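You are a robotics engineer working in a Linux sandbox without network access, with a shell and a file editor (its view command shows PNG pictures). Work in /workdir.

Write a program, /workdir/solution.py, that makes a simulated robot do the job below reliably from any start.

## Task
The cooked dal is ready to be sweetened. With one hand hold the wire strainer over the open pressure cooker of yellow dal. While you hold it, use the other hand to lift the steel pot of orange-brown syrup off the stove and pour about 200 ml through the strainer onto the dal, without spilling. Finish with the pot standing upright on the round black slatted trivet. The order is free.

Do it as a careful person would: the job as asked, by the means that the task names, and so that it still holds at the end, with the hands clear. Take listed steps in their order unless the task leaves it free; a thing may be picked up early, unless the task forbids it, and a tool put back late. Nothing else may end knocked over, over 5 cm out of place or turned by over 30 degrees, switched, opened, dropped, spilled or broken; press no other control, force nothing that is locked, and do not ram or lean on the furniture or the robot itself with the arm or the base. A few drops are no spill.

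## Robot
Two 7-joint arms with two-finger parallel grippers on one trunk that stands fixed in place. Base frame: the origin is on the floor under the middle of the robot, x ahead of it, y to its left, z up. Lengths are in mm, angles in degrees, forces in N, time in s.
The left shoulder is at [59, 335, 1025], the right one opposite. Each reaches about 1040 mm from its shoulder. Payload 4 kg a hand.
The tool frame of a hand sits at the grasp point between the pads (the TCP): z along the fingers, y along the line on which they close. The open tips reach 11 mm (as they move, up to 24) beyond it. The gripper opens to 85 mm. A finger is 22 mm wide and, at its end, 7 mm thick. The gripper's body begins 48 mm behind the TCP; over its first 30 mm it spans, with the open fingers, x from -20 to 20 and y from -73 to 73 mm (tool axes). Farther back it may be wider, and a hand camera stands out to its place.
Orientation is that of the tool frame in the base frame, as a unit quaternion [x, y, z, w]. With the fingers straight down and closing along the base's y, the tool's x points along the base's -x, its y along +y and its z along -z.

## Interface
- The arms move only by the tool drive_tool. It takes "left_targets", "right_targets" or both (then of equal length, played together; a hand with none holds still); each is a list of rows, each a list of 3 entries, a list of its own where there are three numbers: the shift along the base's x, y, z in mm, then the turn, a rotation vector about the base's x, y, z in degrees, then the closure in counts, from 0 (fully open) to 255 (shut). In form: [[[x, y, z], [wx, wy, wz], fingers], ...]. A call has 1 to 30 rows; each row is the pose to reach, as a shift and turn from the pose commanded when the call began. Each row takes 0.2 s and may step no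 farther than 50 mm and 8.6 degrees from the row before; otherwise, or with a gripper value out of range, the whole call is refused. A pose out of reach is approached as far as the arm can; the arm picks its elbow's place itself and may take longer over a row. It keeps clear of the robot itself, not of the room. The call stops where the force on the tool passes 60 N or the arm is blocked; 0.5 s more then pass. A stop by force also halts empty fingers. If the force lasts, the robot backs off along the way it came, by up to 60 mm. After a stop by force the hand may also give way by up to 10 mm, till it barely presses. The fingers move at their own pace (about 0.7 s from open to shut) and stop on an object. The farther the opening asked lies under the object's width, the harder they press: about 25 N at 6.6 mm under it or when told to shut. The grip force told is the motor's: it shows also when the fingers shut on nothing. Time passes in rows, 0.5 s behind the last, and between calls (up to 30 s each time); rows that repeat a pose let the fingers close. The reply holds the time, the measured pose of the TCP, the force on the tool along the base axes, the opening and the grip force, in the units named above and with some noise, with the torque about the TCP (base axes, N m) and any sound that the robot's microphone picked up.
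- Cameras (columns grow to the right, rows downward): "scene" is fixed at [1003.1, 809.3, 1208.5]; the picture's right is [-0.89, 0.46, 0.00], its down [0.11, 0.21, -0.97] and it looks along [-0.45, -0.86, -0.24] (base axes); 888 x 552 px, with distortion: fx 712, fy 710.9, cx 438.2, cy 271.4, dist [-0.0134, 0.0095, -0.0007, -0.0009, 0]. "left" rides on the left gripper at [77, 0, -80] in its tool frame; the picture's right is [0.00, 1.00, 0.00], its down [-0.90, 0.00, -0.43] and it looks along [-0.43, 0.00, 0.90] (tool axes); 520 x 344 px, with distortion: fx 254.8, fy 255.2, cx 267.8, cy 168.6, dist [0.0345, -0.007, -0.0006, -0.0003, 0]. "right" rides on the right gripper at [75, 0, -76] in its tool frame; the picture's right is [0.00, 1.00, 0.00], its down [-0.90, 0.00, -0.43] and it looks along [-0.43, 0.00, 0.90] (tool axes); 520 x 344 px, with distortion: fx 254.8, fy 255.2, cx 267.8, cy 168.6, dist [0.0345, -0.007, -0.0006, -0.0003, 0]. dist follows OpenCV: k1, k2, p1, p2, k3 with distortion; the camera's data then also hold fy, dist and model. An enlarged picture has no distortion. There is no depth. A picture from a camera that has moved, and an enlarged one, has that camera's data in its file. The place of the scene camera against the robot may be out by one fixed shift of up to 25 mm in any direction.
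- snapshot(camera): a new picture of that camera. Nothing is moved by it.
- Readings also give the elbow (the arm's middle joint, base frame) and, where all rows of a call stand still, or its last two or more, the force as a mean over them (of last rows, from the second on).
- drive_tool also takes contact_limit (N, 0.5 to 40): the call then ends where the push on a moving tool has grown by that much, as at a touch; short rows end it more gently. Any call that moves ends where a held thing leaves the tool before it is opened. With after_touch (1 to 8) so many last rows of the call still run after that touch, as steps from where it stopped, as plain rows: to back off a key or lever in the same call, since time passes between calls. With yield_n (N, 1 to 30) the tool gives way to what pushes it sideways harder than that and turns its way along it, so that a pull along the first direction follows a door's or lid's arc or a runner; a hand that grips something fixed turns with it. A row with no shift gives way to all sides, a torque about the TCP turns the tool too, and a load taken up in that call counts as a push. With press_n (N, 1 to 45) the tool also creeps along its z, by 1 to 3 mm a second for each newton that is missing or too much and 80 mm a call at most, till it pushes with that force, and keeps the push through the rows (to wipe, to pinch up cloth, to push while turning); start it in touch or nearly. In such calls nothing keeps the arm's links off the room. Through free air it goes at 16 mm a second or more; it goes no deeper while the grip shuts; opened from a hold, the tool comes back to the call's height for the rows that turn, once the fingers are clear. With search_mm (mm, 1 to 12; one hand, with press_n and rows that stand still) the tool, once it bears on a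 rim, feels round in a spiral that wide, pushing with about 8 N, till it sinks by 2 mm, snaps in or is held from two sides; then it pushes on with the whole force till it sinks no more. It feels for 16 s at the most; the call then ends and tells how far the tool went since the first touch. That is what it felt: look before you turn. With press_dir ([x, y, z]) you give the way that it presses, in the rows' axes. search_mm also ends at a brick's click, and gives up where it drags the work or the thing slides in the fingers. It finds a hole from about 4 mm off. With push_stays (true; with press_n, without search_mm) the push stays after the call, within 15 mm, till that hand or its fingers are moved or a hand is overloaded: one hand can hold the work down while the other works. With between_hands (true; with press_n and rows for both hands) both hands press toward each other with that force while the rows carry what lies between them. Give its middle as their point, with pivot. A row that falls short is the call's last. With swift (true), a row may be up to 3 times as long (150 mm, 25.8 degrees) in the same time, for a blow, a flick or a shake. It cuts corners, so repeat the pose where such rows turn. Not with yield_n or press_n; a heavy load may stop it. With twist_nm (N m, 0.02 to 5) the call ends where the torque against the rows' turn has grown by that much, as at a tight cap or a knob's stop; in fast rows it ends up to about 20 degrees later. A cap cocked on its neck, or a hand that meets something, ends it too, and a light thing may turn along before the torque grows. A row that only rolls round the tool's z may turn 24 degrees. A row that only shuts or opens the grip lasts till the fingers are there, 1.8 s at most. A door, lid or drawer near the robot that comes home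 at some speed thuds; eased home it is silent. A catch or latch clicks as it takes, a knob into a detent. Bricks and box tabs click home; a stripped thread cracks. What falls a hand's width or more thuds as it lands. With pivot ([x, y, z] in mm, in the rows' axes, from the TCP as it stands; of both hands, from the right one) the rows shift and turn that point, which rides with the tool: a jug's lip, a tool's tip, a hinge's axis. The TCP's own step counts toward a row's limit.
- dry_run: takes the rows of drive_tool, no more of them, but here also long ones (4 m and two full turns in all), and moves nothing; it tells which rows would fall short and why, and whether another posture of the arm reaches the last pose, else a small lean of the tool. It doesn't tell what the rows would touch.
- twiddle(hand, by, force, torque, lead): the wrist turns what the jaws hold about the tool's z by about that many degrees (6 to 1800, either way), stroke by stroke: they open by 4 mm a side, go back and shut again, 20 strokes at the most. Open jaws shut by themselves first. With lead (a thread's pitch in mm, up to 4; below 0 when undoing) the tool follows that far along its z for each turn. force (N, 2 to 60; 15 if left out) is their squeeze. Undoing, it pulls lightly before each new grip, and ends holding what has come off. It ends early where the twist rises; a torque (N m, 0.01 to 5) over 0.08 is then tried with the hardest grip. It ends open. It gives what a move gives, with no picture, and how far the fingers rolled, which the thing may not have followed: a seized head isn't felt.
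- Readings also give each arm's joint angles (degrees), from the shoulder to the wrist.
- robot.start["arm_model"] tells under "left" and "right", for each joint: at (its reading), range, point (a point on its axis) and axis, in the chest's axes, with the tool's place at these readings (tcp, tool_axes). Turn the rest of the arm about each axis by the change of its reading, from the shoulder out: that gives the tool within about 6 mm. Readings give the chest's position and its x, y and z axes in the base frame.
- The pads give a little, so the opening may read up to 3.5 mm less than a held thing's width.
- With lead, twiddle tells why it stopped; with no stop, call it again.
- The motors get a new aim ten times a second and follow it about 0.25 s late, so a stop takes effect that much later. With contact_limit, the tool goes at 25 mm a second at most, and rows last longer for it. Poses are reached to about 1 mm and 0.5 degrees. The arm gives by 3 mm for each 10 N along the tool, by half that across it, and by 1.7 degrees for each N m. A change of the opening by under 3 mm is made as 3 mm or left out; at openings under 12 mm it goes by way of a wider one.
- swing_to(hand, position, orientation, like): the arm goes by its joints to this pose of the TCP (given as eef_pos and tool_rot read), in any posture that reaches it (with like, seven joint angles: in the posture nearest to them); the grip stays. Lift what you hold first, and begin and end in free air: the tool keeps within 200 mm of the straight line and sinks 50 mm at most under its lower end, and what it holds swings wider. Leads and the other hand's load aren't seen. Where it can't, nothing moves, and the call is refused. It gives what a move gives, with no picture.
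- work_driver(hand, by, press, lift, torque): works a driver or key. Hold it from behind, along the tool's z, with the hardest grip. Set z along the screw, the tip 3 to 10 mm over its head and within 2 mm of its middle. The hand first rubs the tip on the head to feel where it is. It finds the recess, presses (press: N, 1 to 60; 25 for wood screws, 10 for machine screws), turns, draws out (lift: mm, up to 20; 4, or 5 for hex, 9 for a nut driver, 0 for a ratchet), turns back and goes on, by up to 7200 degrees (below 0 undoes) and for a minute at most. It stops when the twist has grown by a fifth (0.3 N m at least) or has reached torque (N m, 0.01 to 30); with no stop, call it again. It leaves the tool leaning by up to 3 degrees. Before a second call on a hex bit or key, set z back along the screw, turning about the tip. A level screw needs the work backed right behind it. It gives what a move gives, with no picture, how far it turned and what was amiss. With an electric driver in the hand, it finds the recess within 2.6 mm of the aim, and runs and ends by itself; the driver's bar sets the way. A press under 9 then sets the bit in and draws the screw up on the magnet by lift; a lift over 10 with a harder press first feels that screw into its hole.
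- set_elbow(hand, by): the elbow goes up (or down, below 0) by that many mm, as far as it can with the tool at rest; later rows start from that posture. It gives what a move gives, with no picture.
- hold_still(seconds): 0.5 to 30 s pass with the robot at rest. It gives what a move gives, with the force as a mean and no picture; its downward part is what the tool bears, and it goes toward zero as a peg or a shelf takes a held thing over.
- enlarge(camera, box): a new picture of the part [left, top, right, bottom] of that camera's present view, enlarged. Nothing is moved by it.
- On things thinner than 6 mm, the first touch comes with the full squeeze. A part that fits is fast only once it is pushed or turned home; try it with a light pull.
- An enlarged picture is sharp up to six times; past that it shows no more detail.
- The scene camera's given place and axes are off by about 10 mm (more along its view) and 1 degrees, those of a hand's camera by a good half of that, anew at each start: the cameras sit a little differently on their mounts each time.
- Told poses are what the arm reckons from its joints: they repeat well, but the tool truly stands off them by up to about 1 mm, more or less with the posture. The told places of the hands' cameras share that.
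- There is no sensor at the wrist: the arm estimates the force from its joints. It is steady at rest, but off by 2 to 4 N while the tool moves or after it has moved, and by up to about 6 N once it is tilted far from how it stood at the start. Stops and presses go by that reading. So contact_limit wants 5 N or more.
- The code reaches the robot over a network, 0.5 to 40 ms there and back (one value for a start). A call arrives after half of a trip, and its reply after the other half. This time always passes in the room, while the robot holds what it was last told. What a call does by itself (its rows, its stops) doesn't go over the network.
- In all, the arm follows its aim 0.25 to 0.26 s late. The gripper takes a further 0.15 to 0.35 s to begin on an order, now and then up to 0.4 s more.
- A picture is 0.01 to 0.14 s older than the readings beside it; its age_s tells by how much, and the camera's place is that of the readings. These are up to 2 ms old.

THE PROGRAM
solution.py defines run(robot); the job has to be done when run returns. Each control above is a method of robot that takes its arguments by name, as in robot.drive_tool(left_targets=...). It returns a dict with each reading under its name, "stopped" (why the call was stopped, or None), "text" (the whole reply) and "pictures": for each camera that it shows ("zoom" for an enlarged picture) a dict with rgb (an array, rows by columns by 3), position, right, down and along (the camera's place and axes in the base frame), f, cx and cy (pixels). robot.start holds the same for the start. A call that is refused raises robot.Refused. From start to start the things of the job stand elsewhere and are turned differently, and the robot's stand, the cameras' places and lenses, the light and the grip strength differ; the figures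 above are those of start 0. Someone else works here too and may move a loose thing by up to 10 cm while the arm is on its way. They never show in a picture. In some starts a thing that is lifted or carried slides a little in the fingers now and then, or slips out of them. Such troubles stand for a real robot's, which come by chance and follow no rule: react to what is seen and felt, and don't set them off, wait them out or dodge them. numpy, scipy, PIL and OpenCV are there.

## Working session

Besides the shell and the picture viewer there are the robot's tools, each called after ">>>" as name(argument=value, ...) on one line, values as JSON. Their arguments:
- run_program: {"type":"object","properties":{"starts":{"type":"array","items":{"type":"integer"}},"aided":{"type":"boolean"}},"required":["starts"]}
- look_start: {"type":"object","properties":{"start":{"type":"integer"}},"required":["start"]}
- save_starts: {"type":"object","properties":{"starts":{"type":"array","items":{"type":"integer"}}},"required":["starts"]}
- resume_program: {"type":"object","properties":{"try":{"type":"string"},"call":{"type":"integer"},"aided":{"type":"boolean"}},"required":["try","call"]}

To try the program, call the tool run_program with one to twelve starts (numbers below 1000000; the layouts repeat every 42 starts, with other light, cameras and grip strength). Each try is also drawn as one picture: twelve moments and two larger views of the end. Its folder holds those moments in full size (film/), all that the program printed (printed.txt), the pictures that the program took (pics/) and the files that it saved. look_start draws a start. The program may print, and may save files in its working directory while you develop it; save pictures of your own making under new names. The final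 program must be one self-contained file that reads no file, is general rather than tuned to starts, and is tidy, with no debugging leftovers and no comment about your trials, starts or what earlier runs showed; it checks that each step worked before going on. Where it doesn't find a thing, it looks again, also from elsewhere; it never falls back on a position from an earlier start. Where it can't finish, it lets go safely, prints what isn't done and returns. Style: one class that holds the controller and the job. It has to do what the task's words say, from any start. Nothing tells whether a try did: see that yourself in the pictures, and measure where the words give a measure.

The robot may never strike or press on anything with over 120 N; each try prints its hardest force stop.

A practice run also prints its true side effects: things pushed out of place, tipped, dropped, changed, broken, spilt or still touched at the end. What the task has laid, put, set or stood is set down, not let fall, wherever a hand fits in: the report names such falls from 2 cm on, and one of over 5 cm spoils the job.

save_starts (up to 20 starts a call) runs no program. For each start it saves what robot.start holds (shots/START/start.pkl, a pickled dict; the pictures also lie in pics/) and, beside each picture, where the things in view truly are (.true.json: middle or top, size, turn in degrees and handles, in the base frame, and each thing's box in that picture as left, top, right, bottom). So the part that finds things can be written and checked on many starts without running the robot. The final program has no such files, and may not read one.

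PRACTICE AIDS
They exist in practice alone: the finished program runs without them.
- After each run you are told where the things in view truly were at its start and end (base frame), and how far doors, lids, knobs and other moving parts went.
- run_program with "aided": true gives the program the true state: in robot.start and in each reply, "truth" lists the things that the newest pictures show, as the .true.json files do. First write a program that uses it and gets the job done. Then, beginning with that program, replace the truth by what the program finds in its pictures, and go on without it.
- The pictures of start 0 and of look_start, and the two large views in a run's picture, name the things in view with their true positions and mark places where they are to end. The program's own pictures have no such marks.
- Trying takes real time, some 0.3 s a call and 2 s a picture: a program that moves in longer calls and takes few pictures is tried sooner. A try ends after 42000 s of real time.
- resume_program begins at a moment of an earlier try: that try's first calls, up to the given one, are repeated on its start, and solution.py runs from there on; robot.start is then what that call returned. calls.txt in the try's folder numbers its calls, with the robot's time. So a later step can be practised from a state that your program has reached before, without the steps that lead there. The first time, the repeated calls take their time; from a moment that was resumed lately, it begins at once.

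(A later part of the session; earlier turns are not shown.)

```bash
cd /workdir; cat dev/head.py
```

```text
"""Strains about 200 ml of syrup from the pot onto the dal and leaves the pot on the trivet.

The left hand holds the strainer. The right hand clamps the pot between base and rim and tilts it
as far as its shape says for the amount. Back on the burner, the syrup's level tells how much was
poured; the pot is then taken by its rim, which leaves its base free, and stood on the trivet.
Things are found by fitting their outlines to the pictures of the hand cameras.
Lengths are in mm and angles in degrees; poses are 4 x 4 matrices in the base frame.
"""
from itertools import product
from types import SimpleNamespace

import cv2
import numpy as np
from numpy.linalg import inv, norm
from scipy.ndimage import gaussian_filter1d, map_coordinates, maximum_filter
from scipy.optimize import brentq
from scipy.spatial.transform import Rotation

WANTED_ML = 200.0
SHORT_ML = 50.0  # a shortfall that the level shows beyond doubt
CLINGING_ML = 23.0  # what the thick syrup still has above the edge when the pot is tilted back
RUN_OFF_S, DRIP_S = 2.5, 2.0
POURS, TROUBLES = 3, 10
USUAL_WORKTOP = 800.0

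POT_RADIUS, POT_HEIGHT, POT_BORE, POT_FLOOR = 90.0, 74.0, 70.7, -72.5
POT_WALL = ((-64.0, -14.0), (69.2, 72.0))  # two heights and the wall's outer radii there
POT_HEEL = (65.8, -72.0)  # radius and height of the base's rounded edge
POT_WEIR = (72.0, -3.0)  # radius and height of the edge that the syrup has to pass
COOKER_RADIUS, COOKER_HEIGHT = 124.0, 116.0
COOKER_HANDLES = ((-152, -28, -50), (278, 28, -8))
STRAINER_RADIUS, STRAINER_HEIGHT = 56.7, 49.0
STRAINER_DIP = 14.0  # it rests either level or with its handle down by this much
TRIVET_RADIUS, TRIVET_HEIGHT = 76.5, 15.0
STOVE_BOX = np.array([[-150.0, -700.0, -300.0], [300.0, 116.0, -115.0]])  # from the rim of the pot on it

# Shift and turn of one row, and the number of rows over which a move gathers and loses speed.
BRISK, CARRY, GENTLE, CREEP = (46.0, 8.0, 2), (26.0, 4.0, 4), (10.0, 2.0, 2), (2.5, 0.6, 1)
LIFTING, TIPPING, POURING = (5.0, 1.0, 2), (14.0, 3.0, 2), (5.0, 0.9, 1)
OPEN, LOOSE, SHUT = 0, 185, 255
OTHER = {"left": "right", "right": "left"}
EASY_BEND = 104.0  # of the wrist, on the way from place to place
STAND_OFF, POT_LIFT = 65.0, 48.0
STRAINER_LIFT = 120.0  # enough for it to clear the cooker if it should swing down in the fingers
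FIRM = 6.0  # a thing that tips less than this in the fingers is held well
CLAMP_DROOP = 1.85  # degrees by which the clamped pot hangs down for each mm that it prises the fingers apart
CLAMP_SPAN = 105.0  # from the lower fingertip to where a drooping pot meets the burner
RIM_SLANTS = ((67, 25, 47), (66, 30, 46), (65, 35, 45), (63, 35, 44), (62, 38, 44), (60, 40, 43))  # firmest first

# For measuring a thing: the radius that is enlarged, and the side, dip, distance, roll and pan of each view.
SIGHTS = {
    "pot": (125, [(-25, 48, 290, 60, -12), (25, 45, 290, 60, 12), (0, 58, 280, -10, 0), (-10, 45, 290, -80, 0)]),
    "strainer": (190, [(0, 85, 300, -10, 0), (60, 62, 300, 20, 0), (-60, 62, 300, -20, 0), (0, 80, 320, 100, 0)]),
}

# Spheres (x, y, z, radius) that cover a hand in its tool frame.
HAND = np.array([
    [0, 0, 0, 20], [0, 30, -50, 30], [0, -30, -50, 30], [0, 0, -90, 42], [0, 0, -135, 44], [0, 0, -180, 48],
    [0, 0, -240, 48], [0, 0, -310, 55], [80, 0, -88, 32], [-45, 0, -110, 26], [55, 22, -178, 32], [55, -22, -178, 32]],
    dtype=float)
KNUCKLES = np.array([[0, 54, -62, 22], [0, -54, -62, 22]], dtype=float)  # they stand out when it is wide open
UP = np.array([0.0, 0.0, 1.0])


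# Geometry

def unit(v):
    return v / norm(v, axis=-1, keepdims=True)


def toward(azimuth):
    a = np.radians(azimuth)
    return np.array([np.cos(a), np.sin(a), 0.0])


def bearing(v):
    return np.degrees(np.arctan2(v[1], v[0]))


def wrap(angle):
    return (angle + 180.0) % 360.0 - 180.0


def angle_between(a, b):
    return np.degrees(np.arctan2(norm(np.cross(a, b)), np.dot(a, b)))


def rigid(position, rotation):
    pose = np.eye(4)
    pose[:3, :3], pose[:3, 3] = rotation, position
    return pose


def frame(position=(0, 0, 0), yaw=0.0, pitch=0.0, roll=0.0):
    """A pose whose x axis heads along yaw and dips by pitch."""
    return rigid(position, Rotation.from_euler("ZYX", [yaw, pitch, roll], degrees=True).as_matrix())


def rotation(vector):
    return Rotation.from_rotvec(vector, degrees=True).as_matrix()


def turn_between(a, b):
    """The rotation vector, in base axes, that takes pose a to pose b."""
    return Rotation.from_matrix(b[:3, :3] @ a[:3, :3].T).as_rotvec(degrees=True)


def swing(a, b):
    """The shortest rotation that takes direction a to direction b."""
    axis = np.cross(a, b)
    return rotation(axis / max(norm(axis), 1e-9) * angle_between(a, b))


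def nudge(step):
    return rigid(step[:3], rotation(step[3:]))


def shifted(pose, by):
    return rigid(pose[:3, 3] + by, pose[:3, :3])


def backed(pose, by):
    return shifted(pose, -by * pose[:3, 2])


def apply(pose, points):
    return np.asarray(points, float) @ pose[:3, :3].T + pose[:3, 3]


def dipped(pose, pivot, angle):
    return pose @ frame(pivot, pitch=angle) @ inv(frame(pivot))


def distance(a, b):
    return norm(a[:3, 3] - b[:3, 3])


def tilt_of(pose):
    return angle_between(pose[:3, 2], UP)


def without_roll(pose):
    return frame(pose[:3, 3], bearing(pose[:3, 0]), angle_between(pose[:3, 0], UP) - 90)


def camera_bearing(tool):
    """The side on which the hand's camera would be if the fingers were swung to point down."""
    return bearing(swing(tool[:3, 2], -UP) @ tool[:3, 0])


def box_gap(points, low, high):
    return norm(np.maximum(np.maximum(low - points, points - high), 0), axis=1)


def drum_gap(points, top, radius):
    beside = np.maximum(norm(points[:, :2] - top[:2], axis=1) - radius, 0)
    return np.hypot(beside, np.maximum(points[:, 2] - top[2], 0))


def spheres_gap(a, b):
    return np.min(norm(a[:, None, :3] - b[None, :, :3], axis=2) - a[:, None, 3] - b[None, :, 3])


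def placed(pose, spheres):
    return np.column_stack([apply(pose, spheres[:, :3]), spheres[:, 3]])


def paced(path, pace):
    """One pose a row along a closely spaced path, starting and ending softly."""
    shift, turn, ramp = pace
    steps = [max(distance(a, b) / shift, norm(turn_between(a, b)) / turn, 1e-6) for a, b in zip(path, path[1:])]
    done = np.r_[0, np.cumsum(steps)]
    count = int(np.ceil(done[-1])) + ramp - 1
    speeds = np.minimum(np.minimum(np.arange(1, count + 1), np.arange(count, 0, -1)), ramp)
    rows = []
    for index in np.interp(np.cumsum(speeds) / speeds.sum() * done[-1], done, np.arange(len(path))):
        i = min(int(index), len(path) - 2)
        a, b, part = path[i], path[i + 1], index - i
        rows.append(rigid(a[:3, 3] + part * (b - a)[:3, 3], rotation(part * turn_between(a, b)) @ a[:3, :3]))
    return rows


# Grips: the tool in a thing's frame, the thing's width there, the closures for coming near it and onto it,
# and the angle by which it may tip in the fingers. The pot's x axis points from the grip to the pouring lip.

def clamp_grip():
    """The hand level, one finger under the pot's base and one across its flange."""
    tool = frame((-60.2, 0, -37.5), pitch=2.0) @ frame(yaw=90, roll=90)
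    return SimpleNamespace(tool=tool, width=72.4, ajar=OPEN, near=36, play=9.0)


def rim_grip(steep, lean, depth):
    """The fingers slantwise across the pot's flange and wall, which wedges it against drooping.

    Their lean along the rim brings the wrist nearer to the robot.
    """
    slant = frame(pitch=steep)
    inward, across, along = slant[:3, 0], slant[:3, 2], np.array([0.0, -1.0, 0.0])
    cos, sin = np.cos(np.radians(lean)), np.sin(np.radians(lean))
    z, x = cos * inward + sin * along, cos * along - sin * inward
    width = 18.5 * across[0] - 4.0 * across[2] + 1.5
    tip = np.array([-POT_RADIUS, 0.0, -1.0]) + depth * inward + (27.0 * sin - 11.0 * cos) * along
    tool = rigid(tip - 24.0 * z + 11.0 * x + across * width / 2, np.column_stack([x, np.cross(z, x), z]))
    return SimpleNamespace(tool=tool, width=16.0, ajar=90, near=LOOSE, play=8.0)


def strainer_grip(lean):
    """The fingers on the plate at the handle's root, the camera over the handle."""
    tool = backed(frame((78.0, 0, 0), pitch=lean, roll=180.0), 6.0)
    return SimpleNamespace(tool=tool, width=13.0, ajar=90, near=LOOSE, play=20.0)


# Pouring

def pouring_pose(ring, heading, tilt):
    """The pot with its lip just short of the ring's middle and its base a little above the ring."""
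    a, early = np.radians(tilt), max(20.0 - tilt, 0.0)
    short, height = 4.0 + 0.4 * early, 16.0 + early + POT_HEIGHT * np.cos(a) - 22.0 * np.sin(a)
    return frame(ring - short * toward(heading) + height * UP, heading, tilt) @ frame((-POT_RADIUS, 0, 0))


def volume_under(level, tilt):
    """The syrup (ml) in a tilted pot whose axis meets the surface at the given height."""
    x = np.linspace(-POT_BORE, POT_BORE, 201)
    depth = np.maximum(level - POT_FLOOR + x * np.tan(np.radians(tilt)), 0)
    return np.sum(2 * np.sqrt(np.maximum(POT_BORE ** 2 - x ** 2, 0)) * depth) * (x[1] - x[0]) / 1000


def volume_at_tilt(tilt):
    """The most that the pot can hold at a tilt."""
    return volume_under(POT_WEIR[1] - POT_WEIR[0] * np.tan(np.radians(tilt)), tilt)


def tilt_for_volume(volume):
    return brentq(lambda tilt: volume_at_tilt(tilt) - np.clip(volume, 40, volume_at_tilt(1)), 0, 85)


# Outlines: rows of an edge point and the direction from its bright to its dark side

def arc(radius, start=0.0, end=360.0, height=0.0, outward=1.0, spacing=5.0):
    count = max(2, int(np.radians(end - start) * radius / spacing))
    out = np.array([toward(start + (end - start) * (i + 0.5) / count) for i in range(count)])
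    return np.hstack([radius * out + height * UP, outward * out])


def bar(start, end, half_width, height=0.0, spacing=5.0):
    start, end = np.array([*start, height]), np.array([*end, height])
    count = max(2, int(norm(end - start) / spacing))
    middle = start + np.outer((np.arange(count) + 0.5) / count, end - start)
    side = np.tile(np.cross(UP, unit(end - start)), (count, 1))
    return np.vstack([np.hstack([middle + half_width * s, s]) for s in (side, -side)])


def wires(*corners):
    """A bent wire and its mirror image."""
    return np.vstack([bar((a[0], s * a[1]), (b[0], s * b[1]), 1.75, -1.0)
                      for a, b in zip(corners, corners[1:]) for s in (1, -1)])


def slat(offset):
    half = np.sqrt(TRIVET_RADIUS ** 2 - offset ** 2) - 16
    return bar((-half, offset), (half, offset), 4.0, spacing=9.0)


# A thing's frame lies in the middle of its round top, with x along its handle or slats.
HANDLE = wires((103, 5.7), (131, 13.5), (185, 14.7), (194, 5))
THINGS = {
    "pot": SimpleNamespace(
        height=220.0, hue=(15, 40), turns=0, rim=arc(POT_RADIUS + 0.7, height=-0.5, spacing=3.0),
        detail=arc(73.2, height=-5.0, outward=-1.0)),
    "cooker": SimpleNamespace(
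        height=COOKER_HEIGHT, hue=(40, 70), turns=360, rim=arc(102.8, height=-2.0, outward=-1.0),
        detail=np.vstack([arc(122.3, a - 10, a + 10) for a in range(30, 360, 60)]
                         + [arc(115.0, a - 13, a + 13, -1.0) for a in range(60, 360, 60)]
                         + [arc(124.0, -7, 7, -5.0, spacing=2.0), bar((150, 0), (255, 0), 14.0, -14.0)])),
    "strainer": SimpleNamespace(
        height=STRAINER_HEIGHT, hue=None, turns=360, rim=arc(STRAINER_RADIUS, 10, 350, -0.5),
        detail=np.vstack([bar((60, 0), (87, 0), 6.5), HANDLE, wires((-60, 11.5), (-77, 9.7))])),
    "trivet": SimpleNamespace(
        height=TRIVET_HEIGHT, hue=None, turns=180, rim=arc(TRIVET_RADIUS + 0.4),
        detail=np.vstack([slat(18.5 * k) for k in range(-3, 4)])),
}
BODIES = {
    "pot": np.array([[0, 0, -37, 80]] + [[*70 * toward(a)[:2], -8, 22] for a in range(0, 360, 30)], dtype=float),
    "strainer": np.array([[0, 0, -10, 58], [-65, 0, 0, 16], [130, 0, 0, 18], [180, 0, 0, 18]], dtype=float),
}


def outline_of(name):
    thing = THINGS[name]
    return np.vstack([thing.rim, thing.detail]) if thing.turns else thing.rim


def side_outline(eye):
    """The pot's silhouette for an eye beside it; an upward direction marks an upright edge."""
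    facing, wall = bearing(eye), []
    for height, side in product(np.arange(-14.0, -64.0, -2.0), (1, -1)):
        radius = np.interp(height, *POT_WALL)
        azimuth = facing + side * np.degrees(np.arccos(radius / norm(eye[:2])))
        wall.append([*(radius * toward(azimuth) + height * UP), *UP])
    return np.vstack([wall, arc(POT_RADIUS, facing - 80, facing + 80, -0.8),
                      arc(POT_HEEL[0], facing - 45, facing + 45, POT_HEEL[1], spacing=3.0)])


# Pictures

def make_view(picture, tool):
    """A picture with what the fits need; steel stands out best from food and worktop in blue."""
    rgb = np.asarray(picture["rgb"])
    grey = rgb[..., 2].astype(np.float32)
    return SimpleNamespace(
        tool=tool, rgb=rgb, grey=grey, slope=np.gradient(cv2.GaussianBlur(grey, (0, 0), 1.0))[::-1],
        focal=np.array([picture["f"], picture.get("fy", picture["f"])]),
        centre=np.array([picture["cx"], picture["cy"]]), dist=np.array(picture.get("dist", np.zeros(5))))


def project(view, camera, points):
    """Pixel positions of points; those far off the camera's axis land outside the picture."""
    local = (points - camera[:3, 3]) @ camera[:3, :3]
    flat = np.clip(local[..., :2] / np.maximum(local[..., 2:], 1.0), -1.5, 1.5)
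    x, y = flat[..., 0], flat[..., 1]
    k1, k2, p1, p2, k3 = view.dist
    r2 = x * x + y * y
    gain = 1 + r2 * (k1 + r2 * (k2 + r2 * k3))
    x, y = x * gain + 2 * p1 * x * y + p2 * (r2 + 2 * x * x), y * gain + p1 * (r2 + 2 * y * y) + 2 * p2 * x * y
    return np.stack([x, y], axis=-1) * view.focal + view.centre


def in_picture(view, pixels):
    return ((pixels >= 3) & (pixels < np.array(view.grey.shape[::-1]) - 4)).all(axis=-1)


def sample(image, pixels):
    return map_coordinates(image, [pixels[..., 1], pixels[..., 0]], order=1, mode="nearest")


def projected_edges(view, camera, pose, outline):
    """Where an outline lies in a picture, its bright-to-dark directions there, and the pixels per mm."""
    points, normals = apply(pose, outline[:, :3]), outline[:, 3:] @ pose[:3, :3].T
    pixels = project(view, camera, points)
    along = project(view, camera, points + np.cross(pose[:3, 2], normals) + outline[:, 5:] * normals) - pixels
    across = np.column_stack([along[:, 1], -along[:, 0]]) + 1e-9
    side = np.sum(across * (project(view, camera, points + normals) - pixels), axis=1)
    zoom = view.focal[0] / np.median(norm(points - camera[:3, 3], axis=1))
    return pixels, unit(across) * np.where(side < 0, -1, 1)[:, None], zoom


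def snap_to_edges(view, camera, pose, outline, reach, signed):
    """Finds the strongest edge within reach of each point of an outline."""
    pixels, normals, zoom = projected_edges(view, camera, pose, outline)
    reach = max(2.0, reach * zoom)
    steps = np.arange(-reach, reach + 0.1, 0.2)
    profile = sample(view.grey, pixels[:, None] + steps[:, None] * normals[:, None])
    slope = -gaussian_filter1d(profile, 4.0, order=1, mode="nearest") / 0.2
    slope = slope if signed else np.abs(slope)
    peaks = np.where(slope == maximum_filter(slope, (1, 5)), slope, 0)
    best = np.argmax(peaks * (1 - 0.3 * (steps / reach) ** 2), axis=1)
    strength = peaks[np.arange(len(best)), best]
    shown = in_picture(view, pixels)
    good = shown & (strength > 2.5) & (np.abs(steps[best]) < reach - 0.5)
    return SimpleNamespace(good=good, shown=shown.sum(), at=(pixels + steps[best, None] * normals)[good], zoom=zoom,
                           normals=normals[good], weights=strength[good] / (strength[good] + 8.0))


def fit(views, mount, pose, outline, spread, mount_spread=(), reaches=(6, 3, 2), signed=True):
    """Moves a thing's pose, and the camera's mount if it has a spread, till the outline lies on edges.

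    A spread tells by how much each of three shifts and three turns may be off. An outline that is
    not signed may be dark on either side.
    Returns the pose, the mount and the least share of the outline that any view shows on an edge.
    """
    spreads = np.r_[spread, mount_spread]

    def moved(terms):
        step = terms * spreads
        return pose @ nudge(step[:6]), mount @ nudge(step[6:]) if len(mount_spread) else mount

    def misses(terms):
        thing, on_tool = moved(terms)
        points = apply(thing, outline[:, :3])
        return [np.sum((project(view, view.tool @ on_tool, points[e.good]) - e.at) * e.normals, axis=1) / e.zoom
                for view, e in zip(views, edges)]

    terms = np.zeros(len(spreads))
    for reach in reaches:
        thing, on_tool = moved(terms)
        edges = [snap_to_edges(view, view.tool @ on_tool, thing, outline, reach, signed) for view in views]
        weights = np.concatenate([e.weights for e in edges]) * 20 / len(outline)
        for _ in range(4):
            miss = np.concatenate(misses(terms))
            slopes = np.array([(np.concatenate(misses(terms + 1e-3 * d)) - miss) / 1e-3 for d in np.eye(len(terms))])
            trusted = slopes * weights / (1 + (miss / (0.3 * reach)) ** 2)
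            terms -= np.linalg.solve(trusted @ slopes.T + np.eye(len(terms)), trusted @ miss + terms)
    share = min(np.sum(np.abs(m) < 1.5) / max(e.shown, len(outline) / 4) for m, e in zip(misses(terms), edges))
    return (*moved(terms), share)


def refit(view, mount, name, pose, outline, spread, reaches, pivot=(0, 0, 0)):
    """Fits a thing's pose, turning it about a pivot; returns it with a grade up to 1.

    A pot that is seen from the side is fitted by its silhouette, which chance edges match more often.
    """
    eye = apply(inv(pose), (view.tool @ mount)[:3, 3])
    beside = name == "pot" and eye[2] < 0
    outline = (side_outline(eye) if beside else outline) - (*pivot, 0, 0, 0)
    pose, _, share = fit([view], mount, pose @ frame(pivot), outline, spread, reaches=reaches, signed=not beside)
    return pose @ inv(frame(pivot)), 2.5 * share - 1.5 if beside else share


def round_things(view, camera, rim, around, half):
    """Likely middles of level rims within half of a place and near its height, best first."""
    cell, sizes = 2.5, np.arange(0.84, 1.17, 0.02)
    ticks = np.arange(-half - 130, half + 130.1, cell)
    grid = around + np.stack(np.meshgrid(ticks, ticks, [0.0], indexing="ij"), axis=-1)[:, :, 0]
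    pixels = project(view, camera, grid)
    blur = max(0.5, 0.4 * cell * view.focal[0] / norm(around - camera[:3, 3]))
    top_view = cv2.GaussianBlur(sample(cv2.GaussianBlur(view.grey, (0, 0), blur), pixels), (0, 0), 0.8)
    slope = -np.stack(np.gradient(top_view)) * in_picture(view, pixels)
    field = (slope / (norm(slope, axis=0) + 4.0)).astype(np.float32)
    scores = []
    for size in sizes:
        cells = np.rint(rim[:, :2] * size / cell).astype(int)
        edge = np.abs(cells).max()
        kernel = np.zeros((2 * edge + 1, 2 * edge + 1, 2), np.float32)
        np.add.at(kernel, tuple((cells + edge).T), rim[:, 3:5] / len(rim))
        scores.append(sum(cv2.filter2D(field[k], -1, kernel[..., k], borderType=cv2.BORDER_CONSTANT) for k in (0, 1)))
    best = np.max(scores, axis=0) * (np.abs(grid - around).max(axis=-1) <= half)
    size = sizes[np.argmax(scores, axis=0)]
    peaks = sorted(map(tuple, np.argwhere((best == maximum_filter(best, 15)) & (best > 0.2))), key=lambda p: -best[p])
    return [camera[:3, 3] + (grid[p] - camera[:3, 3]) / size[p] for p in peaks[:6]]


def agreement(view, camera, pose, outline):
    """How well a picture shows an outline, from -1 to 1; parts out of view count as nothing."""
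    pixels, normals, _ = projected_edges(view, camera, pose, outline)
    slope = np.column_stack([sample(s, pixels) for s in view.slope])
    return np.mean(-np.sum(slope * normals, axis=1) / (norm(slope, axis=1) + 2.0) * in_picture(view, pixels))


def share_of_hue(view, camera, pose, hue):
    """The share of a vessel's mouth that shows a strong colour within the given hues."""
    pixels = project(view, camera, apply(pose, np.vstack([arc(r)[:, :3] for r in (15, 35, 55)])))
    colour = np.column_stack([sample(view.rgb[..., k].astype(np.float32), pixels) for k in range(3)])
    h, s, _ = cv2.cvtColor(colour[None] / 255, cv2.COLOR_RGB2HSV)[0].T
    return np.mean((h > hue[0]) & (h < hue[1]) & (s > 0.3) & in_picture(view, pixels))


def detect(view, mount, name, around, half):
    """The pose of a thing that stands within half of a place, or None. A wide search goes by colour too."""
    thing, camera, best, best_score = THINGS[name], view.tool @ mount, None, 0.4
    for place in round_things(view, camera, thing.rim, around, half):
        level = fit([view], mount, frame(place), thing.rim, (10, 10, 20, 0, 0, 0), reaches=(4,))[0]
        if half > 200 and thing.hue and share_of_hue(view, camera, level, thing.hue) < 0.5:
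            continue
        for dip in (0.0, STRAINER_DIP) if name == "strainer" else (0.0,):
            pose = level
            if thing.turns:
                turned = [level @ frame(yaw=yaw, pitch=dip) for yaw in np.arange(0, thing.turns, 2.0)]
                pose = max(turned, key=lambda p: agreement(view, camera, p, thing.detail))
                pose = fit([view], mount, pose, outline_of(name), (10, 10, 20, 0, 0, 5), reaches=(4, 3, 2))[0]
            score = min(agreement(view, camera, pose, part) for part in (thing.rim, thing.detail))
            if score > best_score:
                best, best_score = pose, score
    return best


def syrup_level(views, mount, pots):
    """The syrup's height in the standing pot, or None: the lowest clear step into dark on the far wall."""
    levels, steps = np.arange(-12.0, POT_FLOOR + 2, -0.2), []
    radii = np.interp(levels, *POT_WALL)
    for view, pot in zip(views, pots):
        camera = view.tool @ mount
        away = bearing(-apply(inv(pot), camera[:3, 3]))
        outward = arc(POT_BORE, away - 85, away + 85, spacing=0.7)[:, 3:]
        pixels = project(view, camera, apply(pot, radii[:, None, None] * outward + levels[:, None, None] * UP))
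        shade = sample(np.log(view.rgb[..., :2].astype(np.float32).sum(axis=-1) + 10), pixels)
        slope = -gaussian_filter1d(shade, 3, axis=0, order=1, mode="nearest") / 0.2
        steps.append(np.mean(slope * in_picture(view, pixels), axis=1))
    step = np.mean(steps, axis=0)
    clear = (step == maximum_filter(step, 15)) & (step > max(0.6 * step.max(), 0.012))
    return levels[clear].min() if clear.any() else None
```

```bash
cd /workdir; cat dev/mk.py; echo ------; cat dev/mock.py; echo ------; cat dev/sweep.sh; echo -----; cat dev/ed.py; echo -----; cat dev/r14.py; echo; echo -----; cat dev/r16.py; ls dev
```

```text
# usage: mk.py main.py [mark.pkl]; core.py = head.py + job.py
import sys,base64,zlib,pickle
core=open('/workdir/dev/head.py').read()+open('/workdir/dev/job.py').read(); open('/workdir/dev/core.py','w').write(core)
if len(sys.argv)>1:
    if sys.argv[1]=='final': s=core+'\n\ndef run(robot):\n    Job(robot).run()\n'
    else:
        s=core+open('/workdir/dev/hooks.py').read()
        if len(sys.argv)>2:
            b=open(sys.argv[2],'rb').read(); s+=f'STATE={base64.b64encode(zlib.compress(b))!r}\n'; print('resume at call',pickle.loads(b)[2])
        s+=open(sys.argv[1]).read()
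    compile(s,'s','exec'); open('/workdir/solution.py','w').write(s)
------
# kinematic robot (pseudo-inverse) + truth-based perception
exec(open('/workdir/dev/vt.py').read())
import sys,traceback
class Ref(Exception): pass
def rod(a,t):
    K=np.array([[0,-a[2],a[1]],[a[2],0,-a[0]],[-a[1],a[0],0]]); return np.eye(3)+np.sin(t)*K+(1-np.cos(t))*K@K
def FK(m,q,chest):
    R=np.eye(3); t=np.array(chest,float); pts=[]; axs=[]
    for a,p,at,x in zip(m['axis'],m['point'],m['at'],q):
        pts.append(R@p+t); axs.append(R@a); r=rod(a,np.radians(x-at)); t=t+R@(p-r@p); R=R@r
    return rigid(R@m['tcp']+t,Rotation.from_matrix(R@m['tool_axes'].T).as_matrix()),np.array(pts),np.array(axs)
class Mock:
    Refused=Ref
    def __init__(s,start):
        s.start=start; s.r=dict(start); s.t=0; s.log=[]; s.j=None; s.chest=start['chest position']
        s.m={h:{k:np.array(v,float) for k,v in start['arm_model'][h].items()} for h in OTHER}
        s.q={h:np.array(start[h+'_joint angles'],float) for h in OTHER}; s.stat={}
    def fk(s,h,q=None): return FK(s.m[h],s.q[h] if q is None else q,s.chest)
    def ik(s,h,q,goal,n=3,lam=1e-4):
        lo,hi=s.m[h]['range'].T
        for _ in range(n):
            T,pts,ax=s.fk(h,q); J=np.vstack([np.cross(ax,T[:3,3]-pts).T/1000,ax.T]); e=np.r_[(goal-T)[:3,3]/1000,np.radians(turn_between(T,goal))]
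            free=np.ones(7)
            for _ in range(3):
                d=np.degrees((J*free).T@np.linalg.solve((J*free)@(J*free).T+lam*np.eye(6),e)); v=0.35*(np.maximum(lo+20-q,0)-np.maximum(q-hi+20,0)); d=d+v-np.linalg.pinv(J)@J@v; bad=((q+d>hi)&(d>0))|((q+d<lo)&(d<0))
                if not bad.any(): break
                free[bad]=0
            q=np.clip(q+d*min(1,20/max(np.abs(d).max(),1e-9)),lo,hi)
        return q
    def out(s):
        for h in OTHER:
            T,pts,_=s.fk(h); s.r[h+'_eef_pos']=T[:3,3]; s.r[h+'_tool_rot']=Rotation.from_matrix(T[:3,:3]).as_quat(); s.r[h+'_elbow']=pts[3]; s.r[h+'_joint angles']=s.q[h].copy()
        s.r['stopped']=None; s.r['right_grasp_force']=float(os.environ.get('G',30)); s.r['clock']=s.t; return dict(s.r)
    def body(s,h):
        T,p,_=s.fk(h); j=s.j
        arm=np.vstack([placed(T,HAND),*([*(p[3]+t*(p[5]-p[3])),48] for t in (0,.25,.5,.75)),*([*(p[1]+t*(p[3]-p[1])),48] for t in (.5,.75))])
        load=[placed(T@j.held[n],BODIES[n]) for n in j.held if j.hand_of[n]==h]
        return arm,load
    def note(s,h,step):
        j=s.j; T,p,ax=s.fk(h); q=s.q[h]; lo,hi=s.m[h]['range'].T
        st=[x.name for x in traceback.extract_stack() if x.name in STEPS]; key=(st[-1] if st else '-',h[0]); d=s.stat.setdefault(key,{})
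        def mn(k,v,tag=''):
            if k not in d or v<d[k][0]: d[k]=(v,tag,q.round().astype(int).tolist())
        lim=np.minimum(q-lo,hi-q); mn('lim',lim.min(),f'J{lim.argmin()+1}')
        a,la=s.body(h); b,lb=s.body(OTHER[h]); mn('arms',spheres_gap(a,b))
        if la or lb: mn('load',min([spheres_gap(x,b) for x in la]+[spheres_gap(x,a) for x in lb]))
        mn('room',s.room.room_gap(a[1:]))
        if 'pot' not in j.held and key[0] not in('clamp_pot','pinch_pot','return_pot','set_pot_down'): mn('pot',np.min(drum_gap(a[:,:3],j.place.get('pot',s.room.place['pot'])[:3,3],90)-a[:,3]))
        if j.has_pot(h):
            S,E,W=p[1],p[3],p[5]; z=T[:3,2]; w=7.0 if j.pours else 9
            items=[(1.1636,S+100*unit(E-S)),(1.1636,S+328*unit(E-S)),(.93,E+75*unit(W-E)),(.678,E+272*unit(W-E)),(.678,W+45*z),(.5,W+135*z),(.9,W+217*z),(.1,apply(T,[77,0,-80])),(w/9.81,(T@j.held['pot'])[:3,3])]
            mn('-tq',-abs(sum(np.cross(c-S,[0,0,-9.81*k])@ax[1] for k,c in items))/1000); mn('-step',-step)
    def drive_tool(s,left_targets=None,right_targets=None,contact_limit=None):
        h='left' if left_targets else 'right'; rows=left_targets or right_targets; j=s.j
        assert len(rows)<=30
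        P=np.array([[0,0,0]]+[r[0] for r in rows],float); R=Rotation.from_rotvec(np.array([[0,0,0]]+[r[1] for r in rows],float),degrees=True)
        st=norm(np.diff(P,axis=0),axis=1); an=np.degrees((R[1:]*R[:-1].inv()).magnitude())
        if st.max()>50 or an.max()>8.6: raise Ref(f'step {st.max()} {an.max()}')
        base=s.fk(h)[0] if not getattr(s,'more',0) else s.cmd
        for p,r in zip(P[1:],R[1:]):
            g=rigid(base[:3,3]+p,r.as_matrix()@base[:3,:3]); q0=s.q[h]; s.q[h]=s.ik(h,q0,g); s.note(h,np.abs(s.q[h]-q0).max())
            if distance(s.fk(h)[0],g)>15: break
        c=rows[-1][2]; w=85*(1-c/255)
        if c==255: w=j.grip['pot'].width if 'pot' in j.grip and j.hand_of['pot']==h else 13
        s.r[h+'_gripper_width']=w; s.t+=(np.maximum(st/25,0.2).sum() if contact_limit else 0.2*len(rows))+0.5
        if s.verbose: print('   ',h[0],'>'.join(x.name for x in traceback.extract_stack()[-6:-2]),len(rows),s.fk(h)[0][:3,3].round(),s.q[h].round())
        return s.out()
    def hold_still(s,seconds): s.t+=seconds; return s.out()
    def set_elbow(s,hand,by):
        T,p,_=s.fk(hand); goal=p[3,2]+by; lo,hi=s.m[hand]['range'].T
        for _ in range(150):
            T1,p,ax=s.fk(hand); J=np.vstack([np.cross(ax,T1[:3,3]-p).T/1000,ax.T]); n=np.linalg.svd(J)[2][-1]
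            q=max((s.ik(hand,s.q[hand]+k*2*n,T,1) for k in (1,-1)),key=lambda q:np.sign(by)*s.fk(hand,q)[1][3,2]); z=s.fk(hand,q)[1][3,2]
            if (z-p[3,2])*by<=0 or (p[3,2]-goal)*by>0 or (np.minimum(q-lo,hi-q)<1).any(): break
            s.q[hand]=q
        s.t+=2
        if s.verbose: print('    elbow',s.q[hand].round())
        return s.out()
    def swing_to(s,hand,position,orientation,like):
        g=rigid(position,Rotation.from_quat(orientation).as_matrix()); q0=s.q[hand]; q1=s.ik(hand,np.array(like,float),g,40)
        if distance(s.fk(hand,q1)[0],g)>2: raise Ref('swing')
        for t in np.linspace(0,1,15): s.q[hand]=q0+t*(q1-q0); s.note(hand,0)
        s.t+=3
        if s.verbose: print('    swing',s.q[hand].round())
        return s.out()
import os
TIP=float(os.environ.get('TIP',0)); FAIL=os.environ.get('FAIL')
STEPS=('survey','take_strainer','clamp_pot','line_up','pour','return_strainer','return_pot','gauge','pinch_pot','set_pot_down')
def mock(n,verbose=False,edit=None):
    j=room=offline(n)
    if edit: edit(room)
    truth=dict(j.place); st=j.robot.start; m=Mock(st); m.room=room; m.verbose=verbose; j=Job(m); m.j=j; g=globals()
    g['detect']=lambda view,mount,name,around,half: truth[name] if name=='strainer' else j.place.get(name,truth[name])
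    g['refit']=lambda view,mount,name,pose,*a:(pose,1.0); g['fit']=lambda views,mount,pose,*a,**k:(pose,mount,1.0)
    g['syrup_level']=lambda *a: -41.3 if not j.pours else -54.0
    g['print']=lambda *a,**k: None if str(a[0]).startswith(('Poured','Trouble: mock')) else sys.stdout.write(' '.join(map(str,a))+'\n')
    j.look=lambda hand,*a: SimpleNamespace(tool=j.tool(hand))
    if TIP:
        lo=j.lift_off
        def lift(name,*a):
            lo(name,*a); g=j.grip[name].tool
            if name=='strainer': j.held[name]=dipped(j.held[name],g[:3,3],-TIP)
            elif FAIL and not hasattr(j,'failed'):
                j.failed=1; j.drive('right',[j.tool('right'),shifted(j.tool('right'),-25*UP)],LIFTING); j.let_go('pot'); raise RuntimeError('mock slip')
        j.lift_off=lift
    j.run(); o=[]
    LIM={'lim':6,'arms':25,'load':15,'room':2,'pot':25,'-tq':-34.45,'-step':-13}
    for k,d in m.stat.items():
        for w,(v,tag,q) in d.items():
            if v<LIM[w]: o.append(f'{k[0]}/{k[1]}:{w}{tag}={v:.1f}'+(str(q) if verbose else ''))
    print(n,round(m.t),j.hand_of['pot'][0],j.plan and f'h{j.plan.heading}/{j.plan.handle}',*o)
    return j,m
if __name__=='__main__':
    a=sys.argv[1:]; v='v' in a
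    for n in (range(40) if 'all' in a else map(int,[x for x in a if x!='v'])): mock(n,v)
------
#!/bin/bash
cd /workdir; python3 dev/mk.py; (python3 dev/mock.py $(seq 0 19) > /tmp/m1.txt 2>&1 & python3 dev/mock.py $(seq 20 39) > /tmp/m2.txt 2>&1; wait); cat /tmp/m1.txt /tmp/m2.txt | awk 'NF>4' | uniq | cut -c1-250
-----
class Ed:
    def __init__(s,p): s.p='/workdir/dev/'+p; s.s=open(s.p).read()
    def rep(s,a,b):
        assert s.s.count(a)==1,(a,s.s.count(a)); s.s=s.s.replace(a,b); return s
    def between(s,a,b,new):
        assert s.s.count(a)==1,(a,s.s.count(a)); i=s.s.index(a); k=s.s.index(b,i); s.s=s.s[:i]+new+s.s[k:]; return s
    def save(s): open(s.p,'w').write(s.s)
-----
MODES={3: ([437.8, 141.1, 1124.9, 398.2, -229.7, 1170.0], 'lift 14'), 39: ([330.1, 179.2, 1197.4, 356.1, -120.1, 1172.7], 'lift 17'), 27: ([318.1, 201.3, 1208.1, 450.7, -91.7, 1125.0], 'lift 17'), 0: ([409.7, 209.0, 1124.9, 352.2, -131.7, 1210.5], 'stage 19'), 28: ([338.3, 164.3, 1192.6, 418.4, -191.0, 1164.0], 'stage 14'), 25: ([390.6, 243.3, 1192.6, 369.6, -70.6, 1207.3], 'stage 17'), 24: ([417.1, 193.6, 1125.2, 368.4, -73.4, 1158.6], 'drag'), 14: ([392.3, 240.7, 1147.2, 455.9, -57.6, 1164.8], 'drag')}

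def run(robot):
    j=make(robot,2400); here=np.r_[robot.start['left_eef_pos'],robot.start['right_eef_pos']]
    mode=' '.join(m for k,m in MODES.values() if norm(here-k)<3).split(); j.report(f'mode {mode}')
    _s=Dev.sits_well
    def sits_well(s,name):
        st=[x.name for x in traceback.extract_stack()]
        if name=='pot':
            for m,w in (('lift','lift_off'),('stage','line_up')):
                if m in mode and w in st:
                    mode.remove(m); c=int(mode[0]); s.set_fingers('right',28,28,c,c,SHUT,SHUT,SHUT); s.look('right'); s.report(f'loosened w{s.opening("pot")}','pot')
                    if s.opening('pot')<20: raise Stop('fell')
        return _s(s,name)
    Dev.sits_well=sits_well
    def rest_pot(s,tool):
        Job.rest_pot(s,tool); s.look('right'); s.report('rested','pot')
    Dev.rest_pot=rest_pot
    def pour(s): raise Stop('ready to pour')
    Dev.pour=pour
    def astray(j):
        if 'drag' not in mode: return
        j.survey(); home=j.strainer_home
        j.strainer_home=frame((385,78,849)); j.rise('left'); j.draw_strainer_clear(); j.strainer_home=home
    steps(j,astray,'run')

-----
def run(robot):
    j=make(robot,400)
    j.stand_back('left'); j.search('right','cooker','pot'); j.gauge(); j.burner=j.place['pot'][:3,3]; j.stand_back('right'); j.cock_wrist()
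    def sf(s,hand,*c):
        o=[]
        for k in (33,44,54,64,74,255,64,54,44):
            Job.set_fingers(s,hand,k,k); o.append(f"{k}:{s.opening('pot')}/{s.readings['right_grasp_force']}")
        print(*o); raise SystemError('dev end')
    Dev.set_fingers=sf
    try: j.take('pot',j.clamp_for_pot)
    except SystemError: pass
    1/0
a1.py
a2.py
a3.py
a4.py
base.py
c0.png
c12.png
c21.png
c3.png
c31.png
c33.png
c35.png
c8.png
cam.py
cl.py
collect.py
core.py
core_v1.py
core_v2.py
e1.py
e2.py
e3.py
e4.py
e5.py
e6.py
e7.py
ed.py
fall.py
g1.py
g2.py
g3.py
g4.py
g5.py
geo.py
gg.py
gp.py
gq.py
head.py
head_v10.py
head_v3.py
head_v4.py
head_v5.py
head_v6.py
head_v7.py
head_v8.py
head_v9.py
hooks.py
ik1.py
job.py
job_v10.py
job_v3.py
job_v4.py
job_v5.py
job_v6.py
job_v7.py
job_v8.py
job_v9.py
k1.py
k2.py
k3.py
kin.py
l1.py
lv.py
m0.png
m1.png
m2.png
m3.png
mk.py
mock.py
mont.py
o.png
o2.png
p1.py
p2.py
part_const.py
part_geo.py
part_see.py
pp.py
pz.py
r1.py
r10.py
r11.py
r12.py
r13.py
r14.py
r15.py
r16.py
r2.py
r3.py
r4.py
r5.py
r6.py
r7.py
r8.py
r9.py
raw.py
rp.py
s1.py
s2.py
s3.py
s4.py
s5.py
show.py
solution_v10.py
solution_v5.py
solution_v6.py
solution_v7.py
solution_v8.py
solution_v9.py
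sweep.sh
t1.py
t2.py
t3.py
t4.py
t5.py
tab.py
tq.py
tr.sh
tw.py
vp.py
vp2.py
vt.py
```

```bash
cd /workdir; sed -n 278,292p dev/job.py; echo ----; cat dev/hooks.py; echo ----; cat dev/rp.py; echo ----; cat dev/vt.py; echo ---; cat dev/r9.py; echo ---; cat dev/fall.py; echo ---; ls shots | tr '\n' ' '; ls -d */ ; ls tries | tail -15
```

```text
        half = size * min(np.max(np.ptp(pixels, axis=0) / size), 1.0) / 2
        middle = np.clip((pixels.min(axis=0) + pixels.max(axis=0)) / 2, half, size - half)
        box = [int(value) for value in (*(middle - half), *(middle + half))]
        return make_view(self.robot.enlarge(camera=hand, box=box)["pictures"]["zoom"], whole.tool)

    def vantage(self, hand, target, side, dip, away, roll, pan=0.0):
        """A tool pose from which the camera has the target in view, above the fingers."""
        sight = frame(target, bearing(target - self.arm[hand].shoulder) + side, dip, roll) @ frame((-away, 0, 0))
        on_sight = frame(yaw=pan, pitch=10) @ frame(yaw=-90, roll=-90) @ inv(self.mount[hand])
        for _ in range(5):
            tool = sight @ on_sight
            position = sight[:3, 3] + (self.within_reach(hand, tool, near=330.0) - tool)[:3, 3]
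            sight = rigid(position, swing(sight[:3, 0], target - position) @ sight[:3, :3])
        return self.within_reach(hand, sight @ on_sight, near=330.0)

----

# ---------------- dev hooks (not part of the final program)
import sys, random, pickle, time, base64, zlib, traceback
np.set_printoptions(precision=1, suppress=True, linewidth=200)
KEY={'pot':'steel pot','cooker':'pressure cooker','strainer':'wire strainer','trivet':'trivet'}
LOG=open('log.txt','w')
GRADE=[0,np.eye(4)]; _refit=refit
def refit(*a,**k):
    p,g=_refit(*a,**k); GRADE[:]=g,p; return p,g
class Stop(BaseException): pass
class Proxy:
    def __init__(s, robot, start, n=0, limit=3600):
        s.r=robot; s.start=start; s.Refused=robot.Refused; s.n=n; s.t0=time.time(); s.limit=limit; s.truth={}; s.last=None; s.trace=open('trace.txt','w')
        for t in start.get('truth') or []: s.truth[t['name']]=t
    def __getattr__(s,name):
        f=getattr(s.r,name)
        def call(**k):
            if time.time()-s.t0>s.limit: raise Stop('watchdog')
            t=time.time(); r=f(**k); s.n+=1; s.last=r
            for x in r.get('truth') or []: s.truth[x['name']]=x
            h='left' if 'left_targets' in k or k.get('camera')=='left' or k.get('hand')=='left' else 'right'
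            st=[x.name for x in traceback.extract_stack()[:-1] if x.name not in('run','<module>')][-5:]
            s.trace.write(f"{s.n} {name[:5]} {h[0]} {'>'.join(st)} n{len(k.get(h+'_targets',[]))} t{r.get('clock',0):.1f} real{time.time()-t:.1f} p{np.array(r.get(h+'_eef_pos',[0]))} q{np.round(r.get(h+'_joint angles',[0])).astype(int)} w{r.get(h+'_gripper_width')} g{r.get(h+'_grasp_force')} F{np.array(r.get(h+'_force',[0]))} {r.get('stopped') or ''}\n"); s.trace.flush()
            return r
        return call
class Dev(Job):
    def true(s,name):
        t=s.robot.truth.get(KEY[name])
        if not t: return None
        c=np.array(t['centre'])-{'cooker':64,'strainer':58}.get(name,0)*toward(t['yaw']); c[2]=t['foot_top_z'][1]
        return frame(c,t['yaw']),t['tilt']
    def report(s,tag,*names):
        o=f'[{s.robot.n} t{s.readings["clock"]:.0f} r{time.time()-s.robot.t0:.0f}] {tag}'
        for n in names:
            p=s.pose_of(n) if n in s.held else s.place.get(n); t=s.true(n)
            if p is None: continue
            o+=f' | {n[:4]} '+(f'{p[:3,3]} yaw {bearing(p[:3,0]):.0f} tilt {tilt_of(p):.1f}' if t is None else f'err {p[:3,3]-t[0][:3,3]} yaw {wrap(bearing(p[:3,0])-bearing(t[0][:3,0])) if THINGS[n].turns==360 else 0:.0f} tilt {tilt_of(p):.1f}/{t[1]}')
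        LOG.write(o+'\n'); LOG.flush()
    def look(s,hand,*a):
        v=Job.look(s,hand,*a); st=[x.name for x in traceback.extract_stack()[:-1]][-2:]
        pickle.dump(dict(pic=list(s.robot.last['pictures'].values())[0],tool=v.tool,hand=hand,mount=s.mount[hand],truth=list(s.robot.truth.values()),place=s.place,held=s.held,hand_of=s.hand_of,where=st,width=s.readings[hand+'_gripper_width']),open(f'v{s.robot.n:03d}_{hand[0]}_{st[-1]}.pkl','wb'))
        return v
    def stands_still(s,view,hand,name,*a):
        r=Job.stands_still(s,view,hand,name,*a); s.report(f'still {r} {GRADE[0]:.2f}',name); return r
    def sits_well(s,name):
        old=s.held[name]; v=Job.sits_well(s,name); d=inv(old)@s.held[name]
        s.report(f'seat {v} q{GRADE[0]:.2f} tip{s.tipping(name):.1f} off{distance(inv(s.held[name]),s.grip[name].tool):.1f} d{norm(d[:3,3]):.1f}mm {turn_between(np.eye(4),d)[:2]} w{s.readings[s.hand_of[name]+"_gripper_width"]} g{s.readings[s.hand_of[name]+"_grasp_force"]:.0f}',name); return v
    def calibrate(s,name,*a):
        v=Job.calibrate(s,name,*a); s.report('cal',name); return v
    def find(s,name): Job.find(s,name); s.report('find',name)
    def gauge(s):
        Job.gauge(s); s.report(f'gauge {s.left_ml:.0f}')
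    def plan_pour(s):
        Job.plan_pour(s); s.report(f'plan heading {s.plan.heading} handle {s.plan.handle}')
    def check_pot_on_trivet(s):
        try: Job.check_pot_on_trivet(s)
        finally: s.report(f'ontrivet {GRADE[0]:.2f} {GRADE[1][:3,3]-s.place["trivet"][:3,3]} tilt {tilt_of(GRADE[1]):.1f}','pot','trivet')
    def keep_trying(s,task,times):
        def t():
            try: task()
            except (RuntimeError,s.robot.Refused) as e:
                s.report('TROUBLE '+'>'.join(x.name for x in traceback.extract_tb(e.__traceback__)[2:])+' '+str(e)[:150]); raise
        return Job.keep_trying(s,t,times)
    def mark(s,tag):
        d={k:v for k,v in s.__dict__.items() if k!='robot'}; d['readings']={k:v for k,v in s.readings.items() if k!='pictures'}
        st=dict(s.robot.start); st['pictures']={k:{**p,'rgb':p['rgb']*0} for k,p in st['pictures'].items()}
        pickle.dump((d,st,s.robot.n),open(f'mark_{tag}.pkl','wb')); s.report('MARK '+tag)
def make(robot,limit=3600):
    if 'STATE' in globals():
        d,st,n=pickle.loads(zlib.decompress(base64.b64decode(STATE))); j=Dev.__new__(Dev); j.__dict__.update(d); j.robot=Proxy(robot,st,n,limit); return j
    return Dev(Proxy(robot,robot.start,0,limit))
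def steps(j,*names):
    try:
        for n in names:
            (getattr(j,n) if isinstance(n,str) else (lambda:n(j)))(); j.mark(n if isinstance(n,str) else n.__name__)
    except Stop as e: print('STOP',e); j.mark('fail')
    except Exception: print(traceback.format_exc()[-500:]); j.mark('fail')
def marked(cls,*names):
    for n in names:
        def f(s,*a,_f=getattr(cls,n),_n=n):
            r=_f(s,*a); s.mark(f'{s.robot.n:03d}_{_n}'); return r
        f.__name__=n; setattr(cls,n,f)
marked(Dev,'survey','take_strainer','clamp_pot','line_up','pour','return_strainer','return_pot','pinch_pot','set_pot_down')
----
exec(open('/workdir/dev/core.py').read())
import json,glob,sys
np.set_printoptions(precision=1,suppress=True,linewidth=200)
def load(s):
    d=f'/workdir/runs/{s}'; c=open(d+'/calls.txt').read().split('\n')
    n=[int(l.split()[0]) for l in c if l and l.split()[3] in('snapshot','enlarge')]; o={}
    for k,f in zip(n,sorted(glob.glob(d+'/pics/*.json'))[3:]):
        j=json.load(open(f)); j['rgb']=cv2.imread(f[:-4]+'png')[...,::-1].copy()
        R=Rotation.from_matrix(np.column_stack([j['right'],j['down'],j['along']])).as_matrix()
        o[k]=make_view(j,rigid(j['position'],R)); o[k].file=f.split('/')[-1][:-5]
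    return o
def zooms(V):
    g=[];last=-9
    for k,v in V.items():
        if 'zoom' in v.file:
            if k-last>5 or len(g[-1])==4: g.append([])
            g[-1].append(k); last=k
    return g
def cal(views,mount,name,around):
    seen=[(v,detect(v,mount,name,np.array(around,float),60)) for v in views]; seen=[x for x in seen if x[1] is not None]
    print(' seen',[(p[:3,3].round().tolist(),round(bearing(p[:3,0])),round(angle_between(p[:3,0],UP)-90)) for v,p in seen])
    if len(seen)<2: return None,mount,0
    views,poses=zip(*sorted(seen,key=lambda pair:tilt_of(pair[1]))); start=rigid(np.mean(poses,axis=0)[:3,3],poses[len(poses)//2][:3,:3])
    return fit(views,mount,start,outline_of(name),(20,20,20,.3,.3+tilt_of(poses[-1])/2,5 if THINGS[name].turns else 0),mount_spread=(4,4,10,.6,.6,.6),reaches=(22,12,6,3,2,2))
def sheet(vs,n=4):
    im=[cv2.resize(v.rgb,(480,318)) for v in vs]
    while len(im)%n: im.append(im[0]*0)
    cv2.imwrite('/workdir/dev/o.png',np.vstack([np.hstack(im[i:i+n]) for i in range(0,len(im),n)])[...,::-1])
----
import pickle,time
exec(open('/workdir/dev/core.py').read())
np.set_printoptions(precision=1,suppress=True,linewidth=200)
def truth_pose(T,name):
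    key={'pot':'steel pot','cooker':'pressure cooker','strainer':'wire strainer','trivet':'trivet'}[name]
    t=[t for t in T if t['name']==key]
    if not t: return None
    t=t[0]; c=np.array(t['centre'])-{'cooker':64,'strainer':58}.get(name,0)*toward(t['yaw']); c[2]=t['foot_top_z'][1]
    return frame(c,t['yaw'])
def nominal(e):
    c=e['pic']; return np.linalg.inv(e['tool'])@rigid(c['position'],np.column_stack([c['right'],c['down'],c['along']]))
def logs(s):
    L=pickle.load(open(f'/workdir/runs/010_start{s}/log.pkl','rb')); T=sum([e['truth'] for e in L],[])
    return {e['hand'][0]+e['tag']:e for e in L},T
SS=(0,3,8,12,21,31,33,35)
def offline(s):
    import json,glob
    st=pickle.load(open(f'/workdir/shots/{s}/start.pkl','rb')); T=sum([json.load(open(f))['things'] for f in glob.glob(f'/workdir/shots/{s}/pics/*.true.json')],[])
    j=Job(SimpleNamespace(start=st)); j.place={n:truth_pose(T,n) for n in THINGS}; j.burner=j.place['pot'][:3,3]; return j
---
def dry(s):
    s.check_seats()
    s.move("right", s.tool_for("pot", pouring_pose(s.plan.ring, s.plan.heading, 0)), CARRY)
    s.check_seats(); base=s.tool('right'); s.weak=s.readings['right_grasp_force']<27
    rows=[s.tool_for('pot',pouring_pose(s.plan.ring,s.plan.heading,t)) for t in range(4,45,4)]
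    r=s.robot.dry_run(right_targets=[[(p-base)[:3,3].tolist(),turn_between(base,p).tolist(),255] for p in rows]); s.report('dry '+r['text'][:150].replace('\n',' '))
    s.gauged, s.pours = False, s.pours + 1
Dev.pour=dry
_g=Dev.gauge
def g2(s):
    _g(s)
    if s.pours: s.left_ml-=200
Dev.gauge=g2
_l=Dev.lift_off
def l2(s,name,*a):
    if name=='pot' and s.pours and s.weak: raise Stop('weak hand: no wedge with a full pot')
    _l(s,name,*a)
Dev.lift_off=l2
def run(robot):
    j=make(robot,2400); steps(j,'run')
---
# mock: regrasp a fallen strainer at random poses, lay it home
exec(open('/workdir/dev/mock.py').read().split("if __name__")[0])
import builtins
rng=np.random.default_rng(int(sys.argv[1]))
for k in range(int(sys.argv[2])):
    n=int(rng.integers(40)); r=offline(n); home=r.place['strainer']
    if k==0: n=34; r=offline(n); home=r.place['strainer']; p=frame((473,34,852),-172,22)
    else:
      while True:
        p=home@frame((rng.uniform(-30,150),rng.normal(0,40),0),rng.normal(0,30),rng.choice([0,14])); b=placed(p,BODIES['strainer'])
        if p[0,3]>390 and r.cooker_gap(b)>0 and np.min(box_gap(b[:,:3],*(r.burner+STOVE_BOX))-b[:,3])>0: break
    def run(j):
        j.place=dict(r.place); j.burner=r.burner; j.strainer_home=home; j.disturbed.add('strainer')
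        try: j.stand_back('left'); j.take_strainer(); j.stand_back('left'); j.lay_strainer()
        except (RuntimeError,Ref) as e: builtins.print('  FAIL',p[:3,3],round(bearing(p[:3,0])),round(tilt_of(p)),'>'.join(x.name for x in traceback.extract_tb(e.__traceback__)[1:]),e,j.readings['left_joint angles'].round())
    Job.run=run
    mock(n,False,lambda room:room.place.update(strainer=p))
---
0 1 10 11 12 13 14 15 16 17 18 19 2 20 21 22 23 24 25 26 27 28 29 3 30 31 32 33 34 35 36 37 38 39 4 40 41 5 6 7 8 9 dev/
pics/
runs/
shots/
start0/ls: cannot access 'tries': No such file or directory
```

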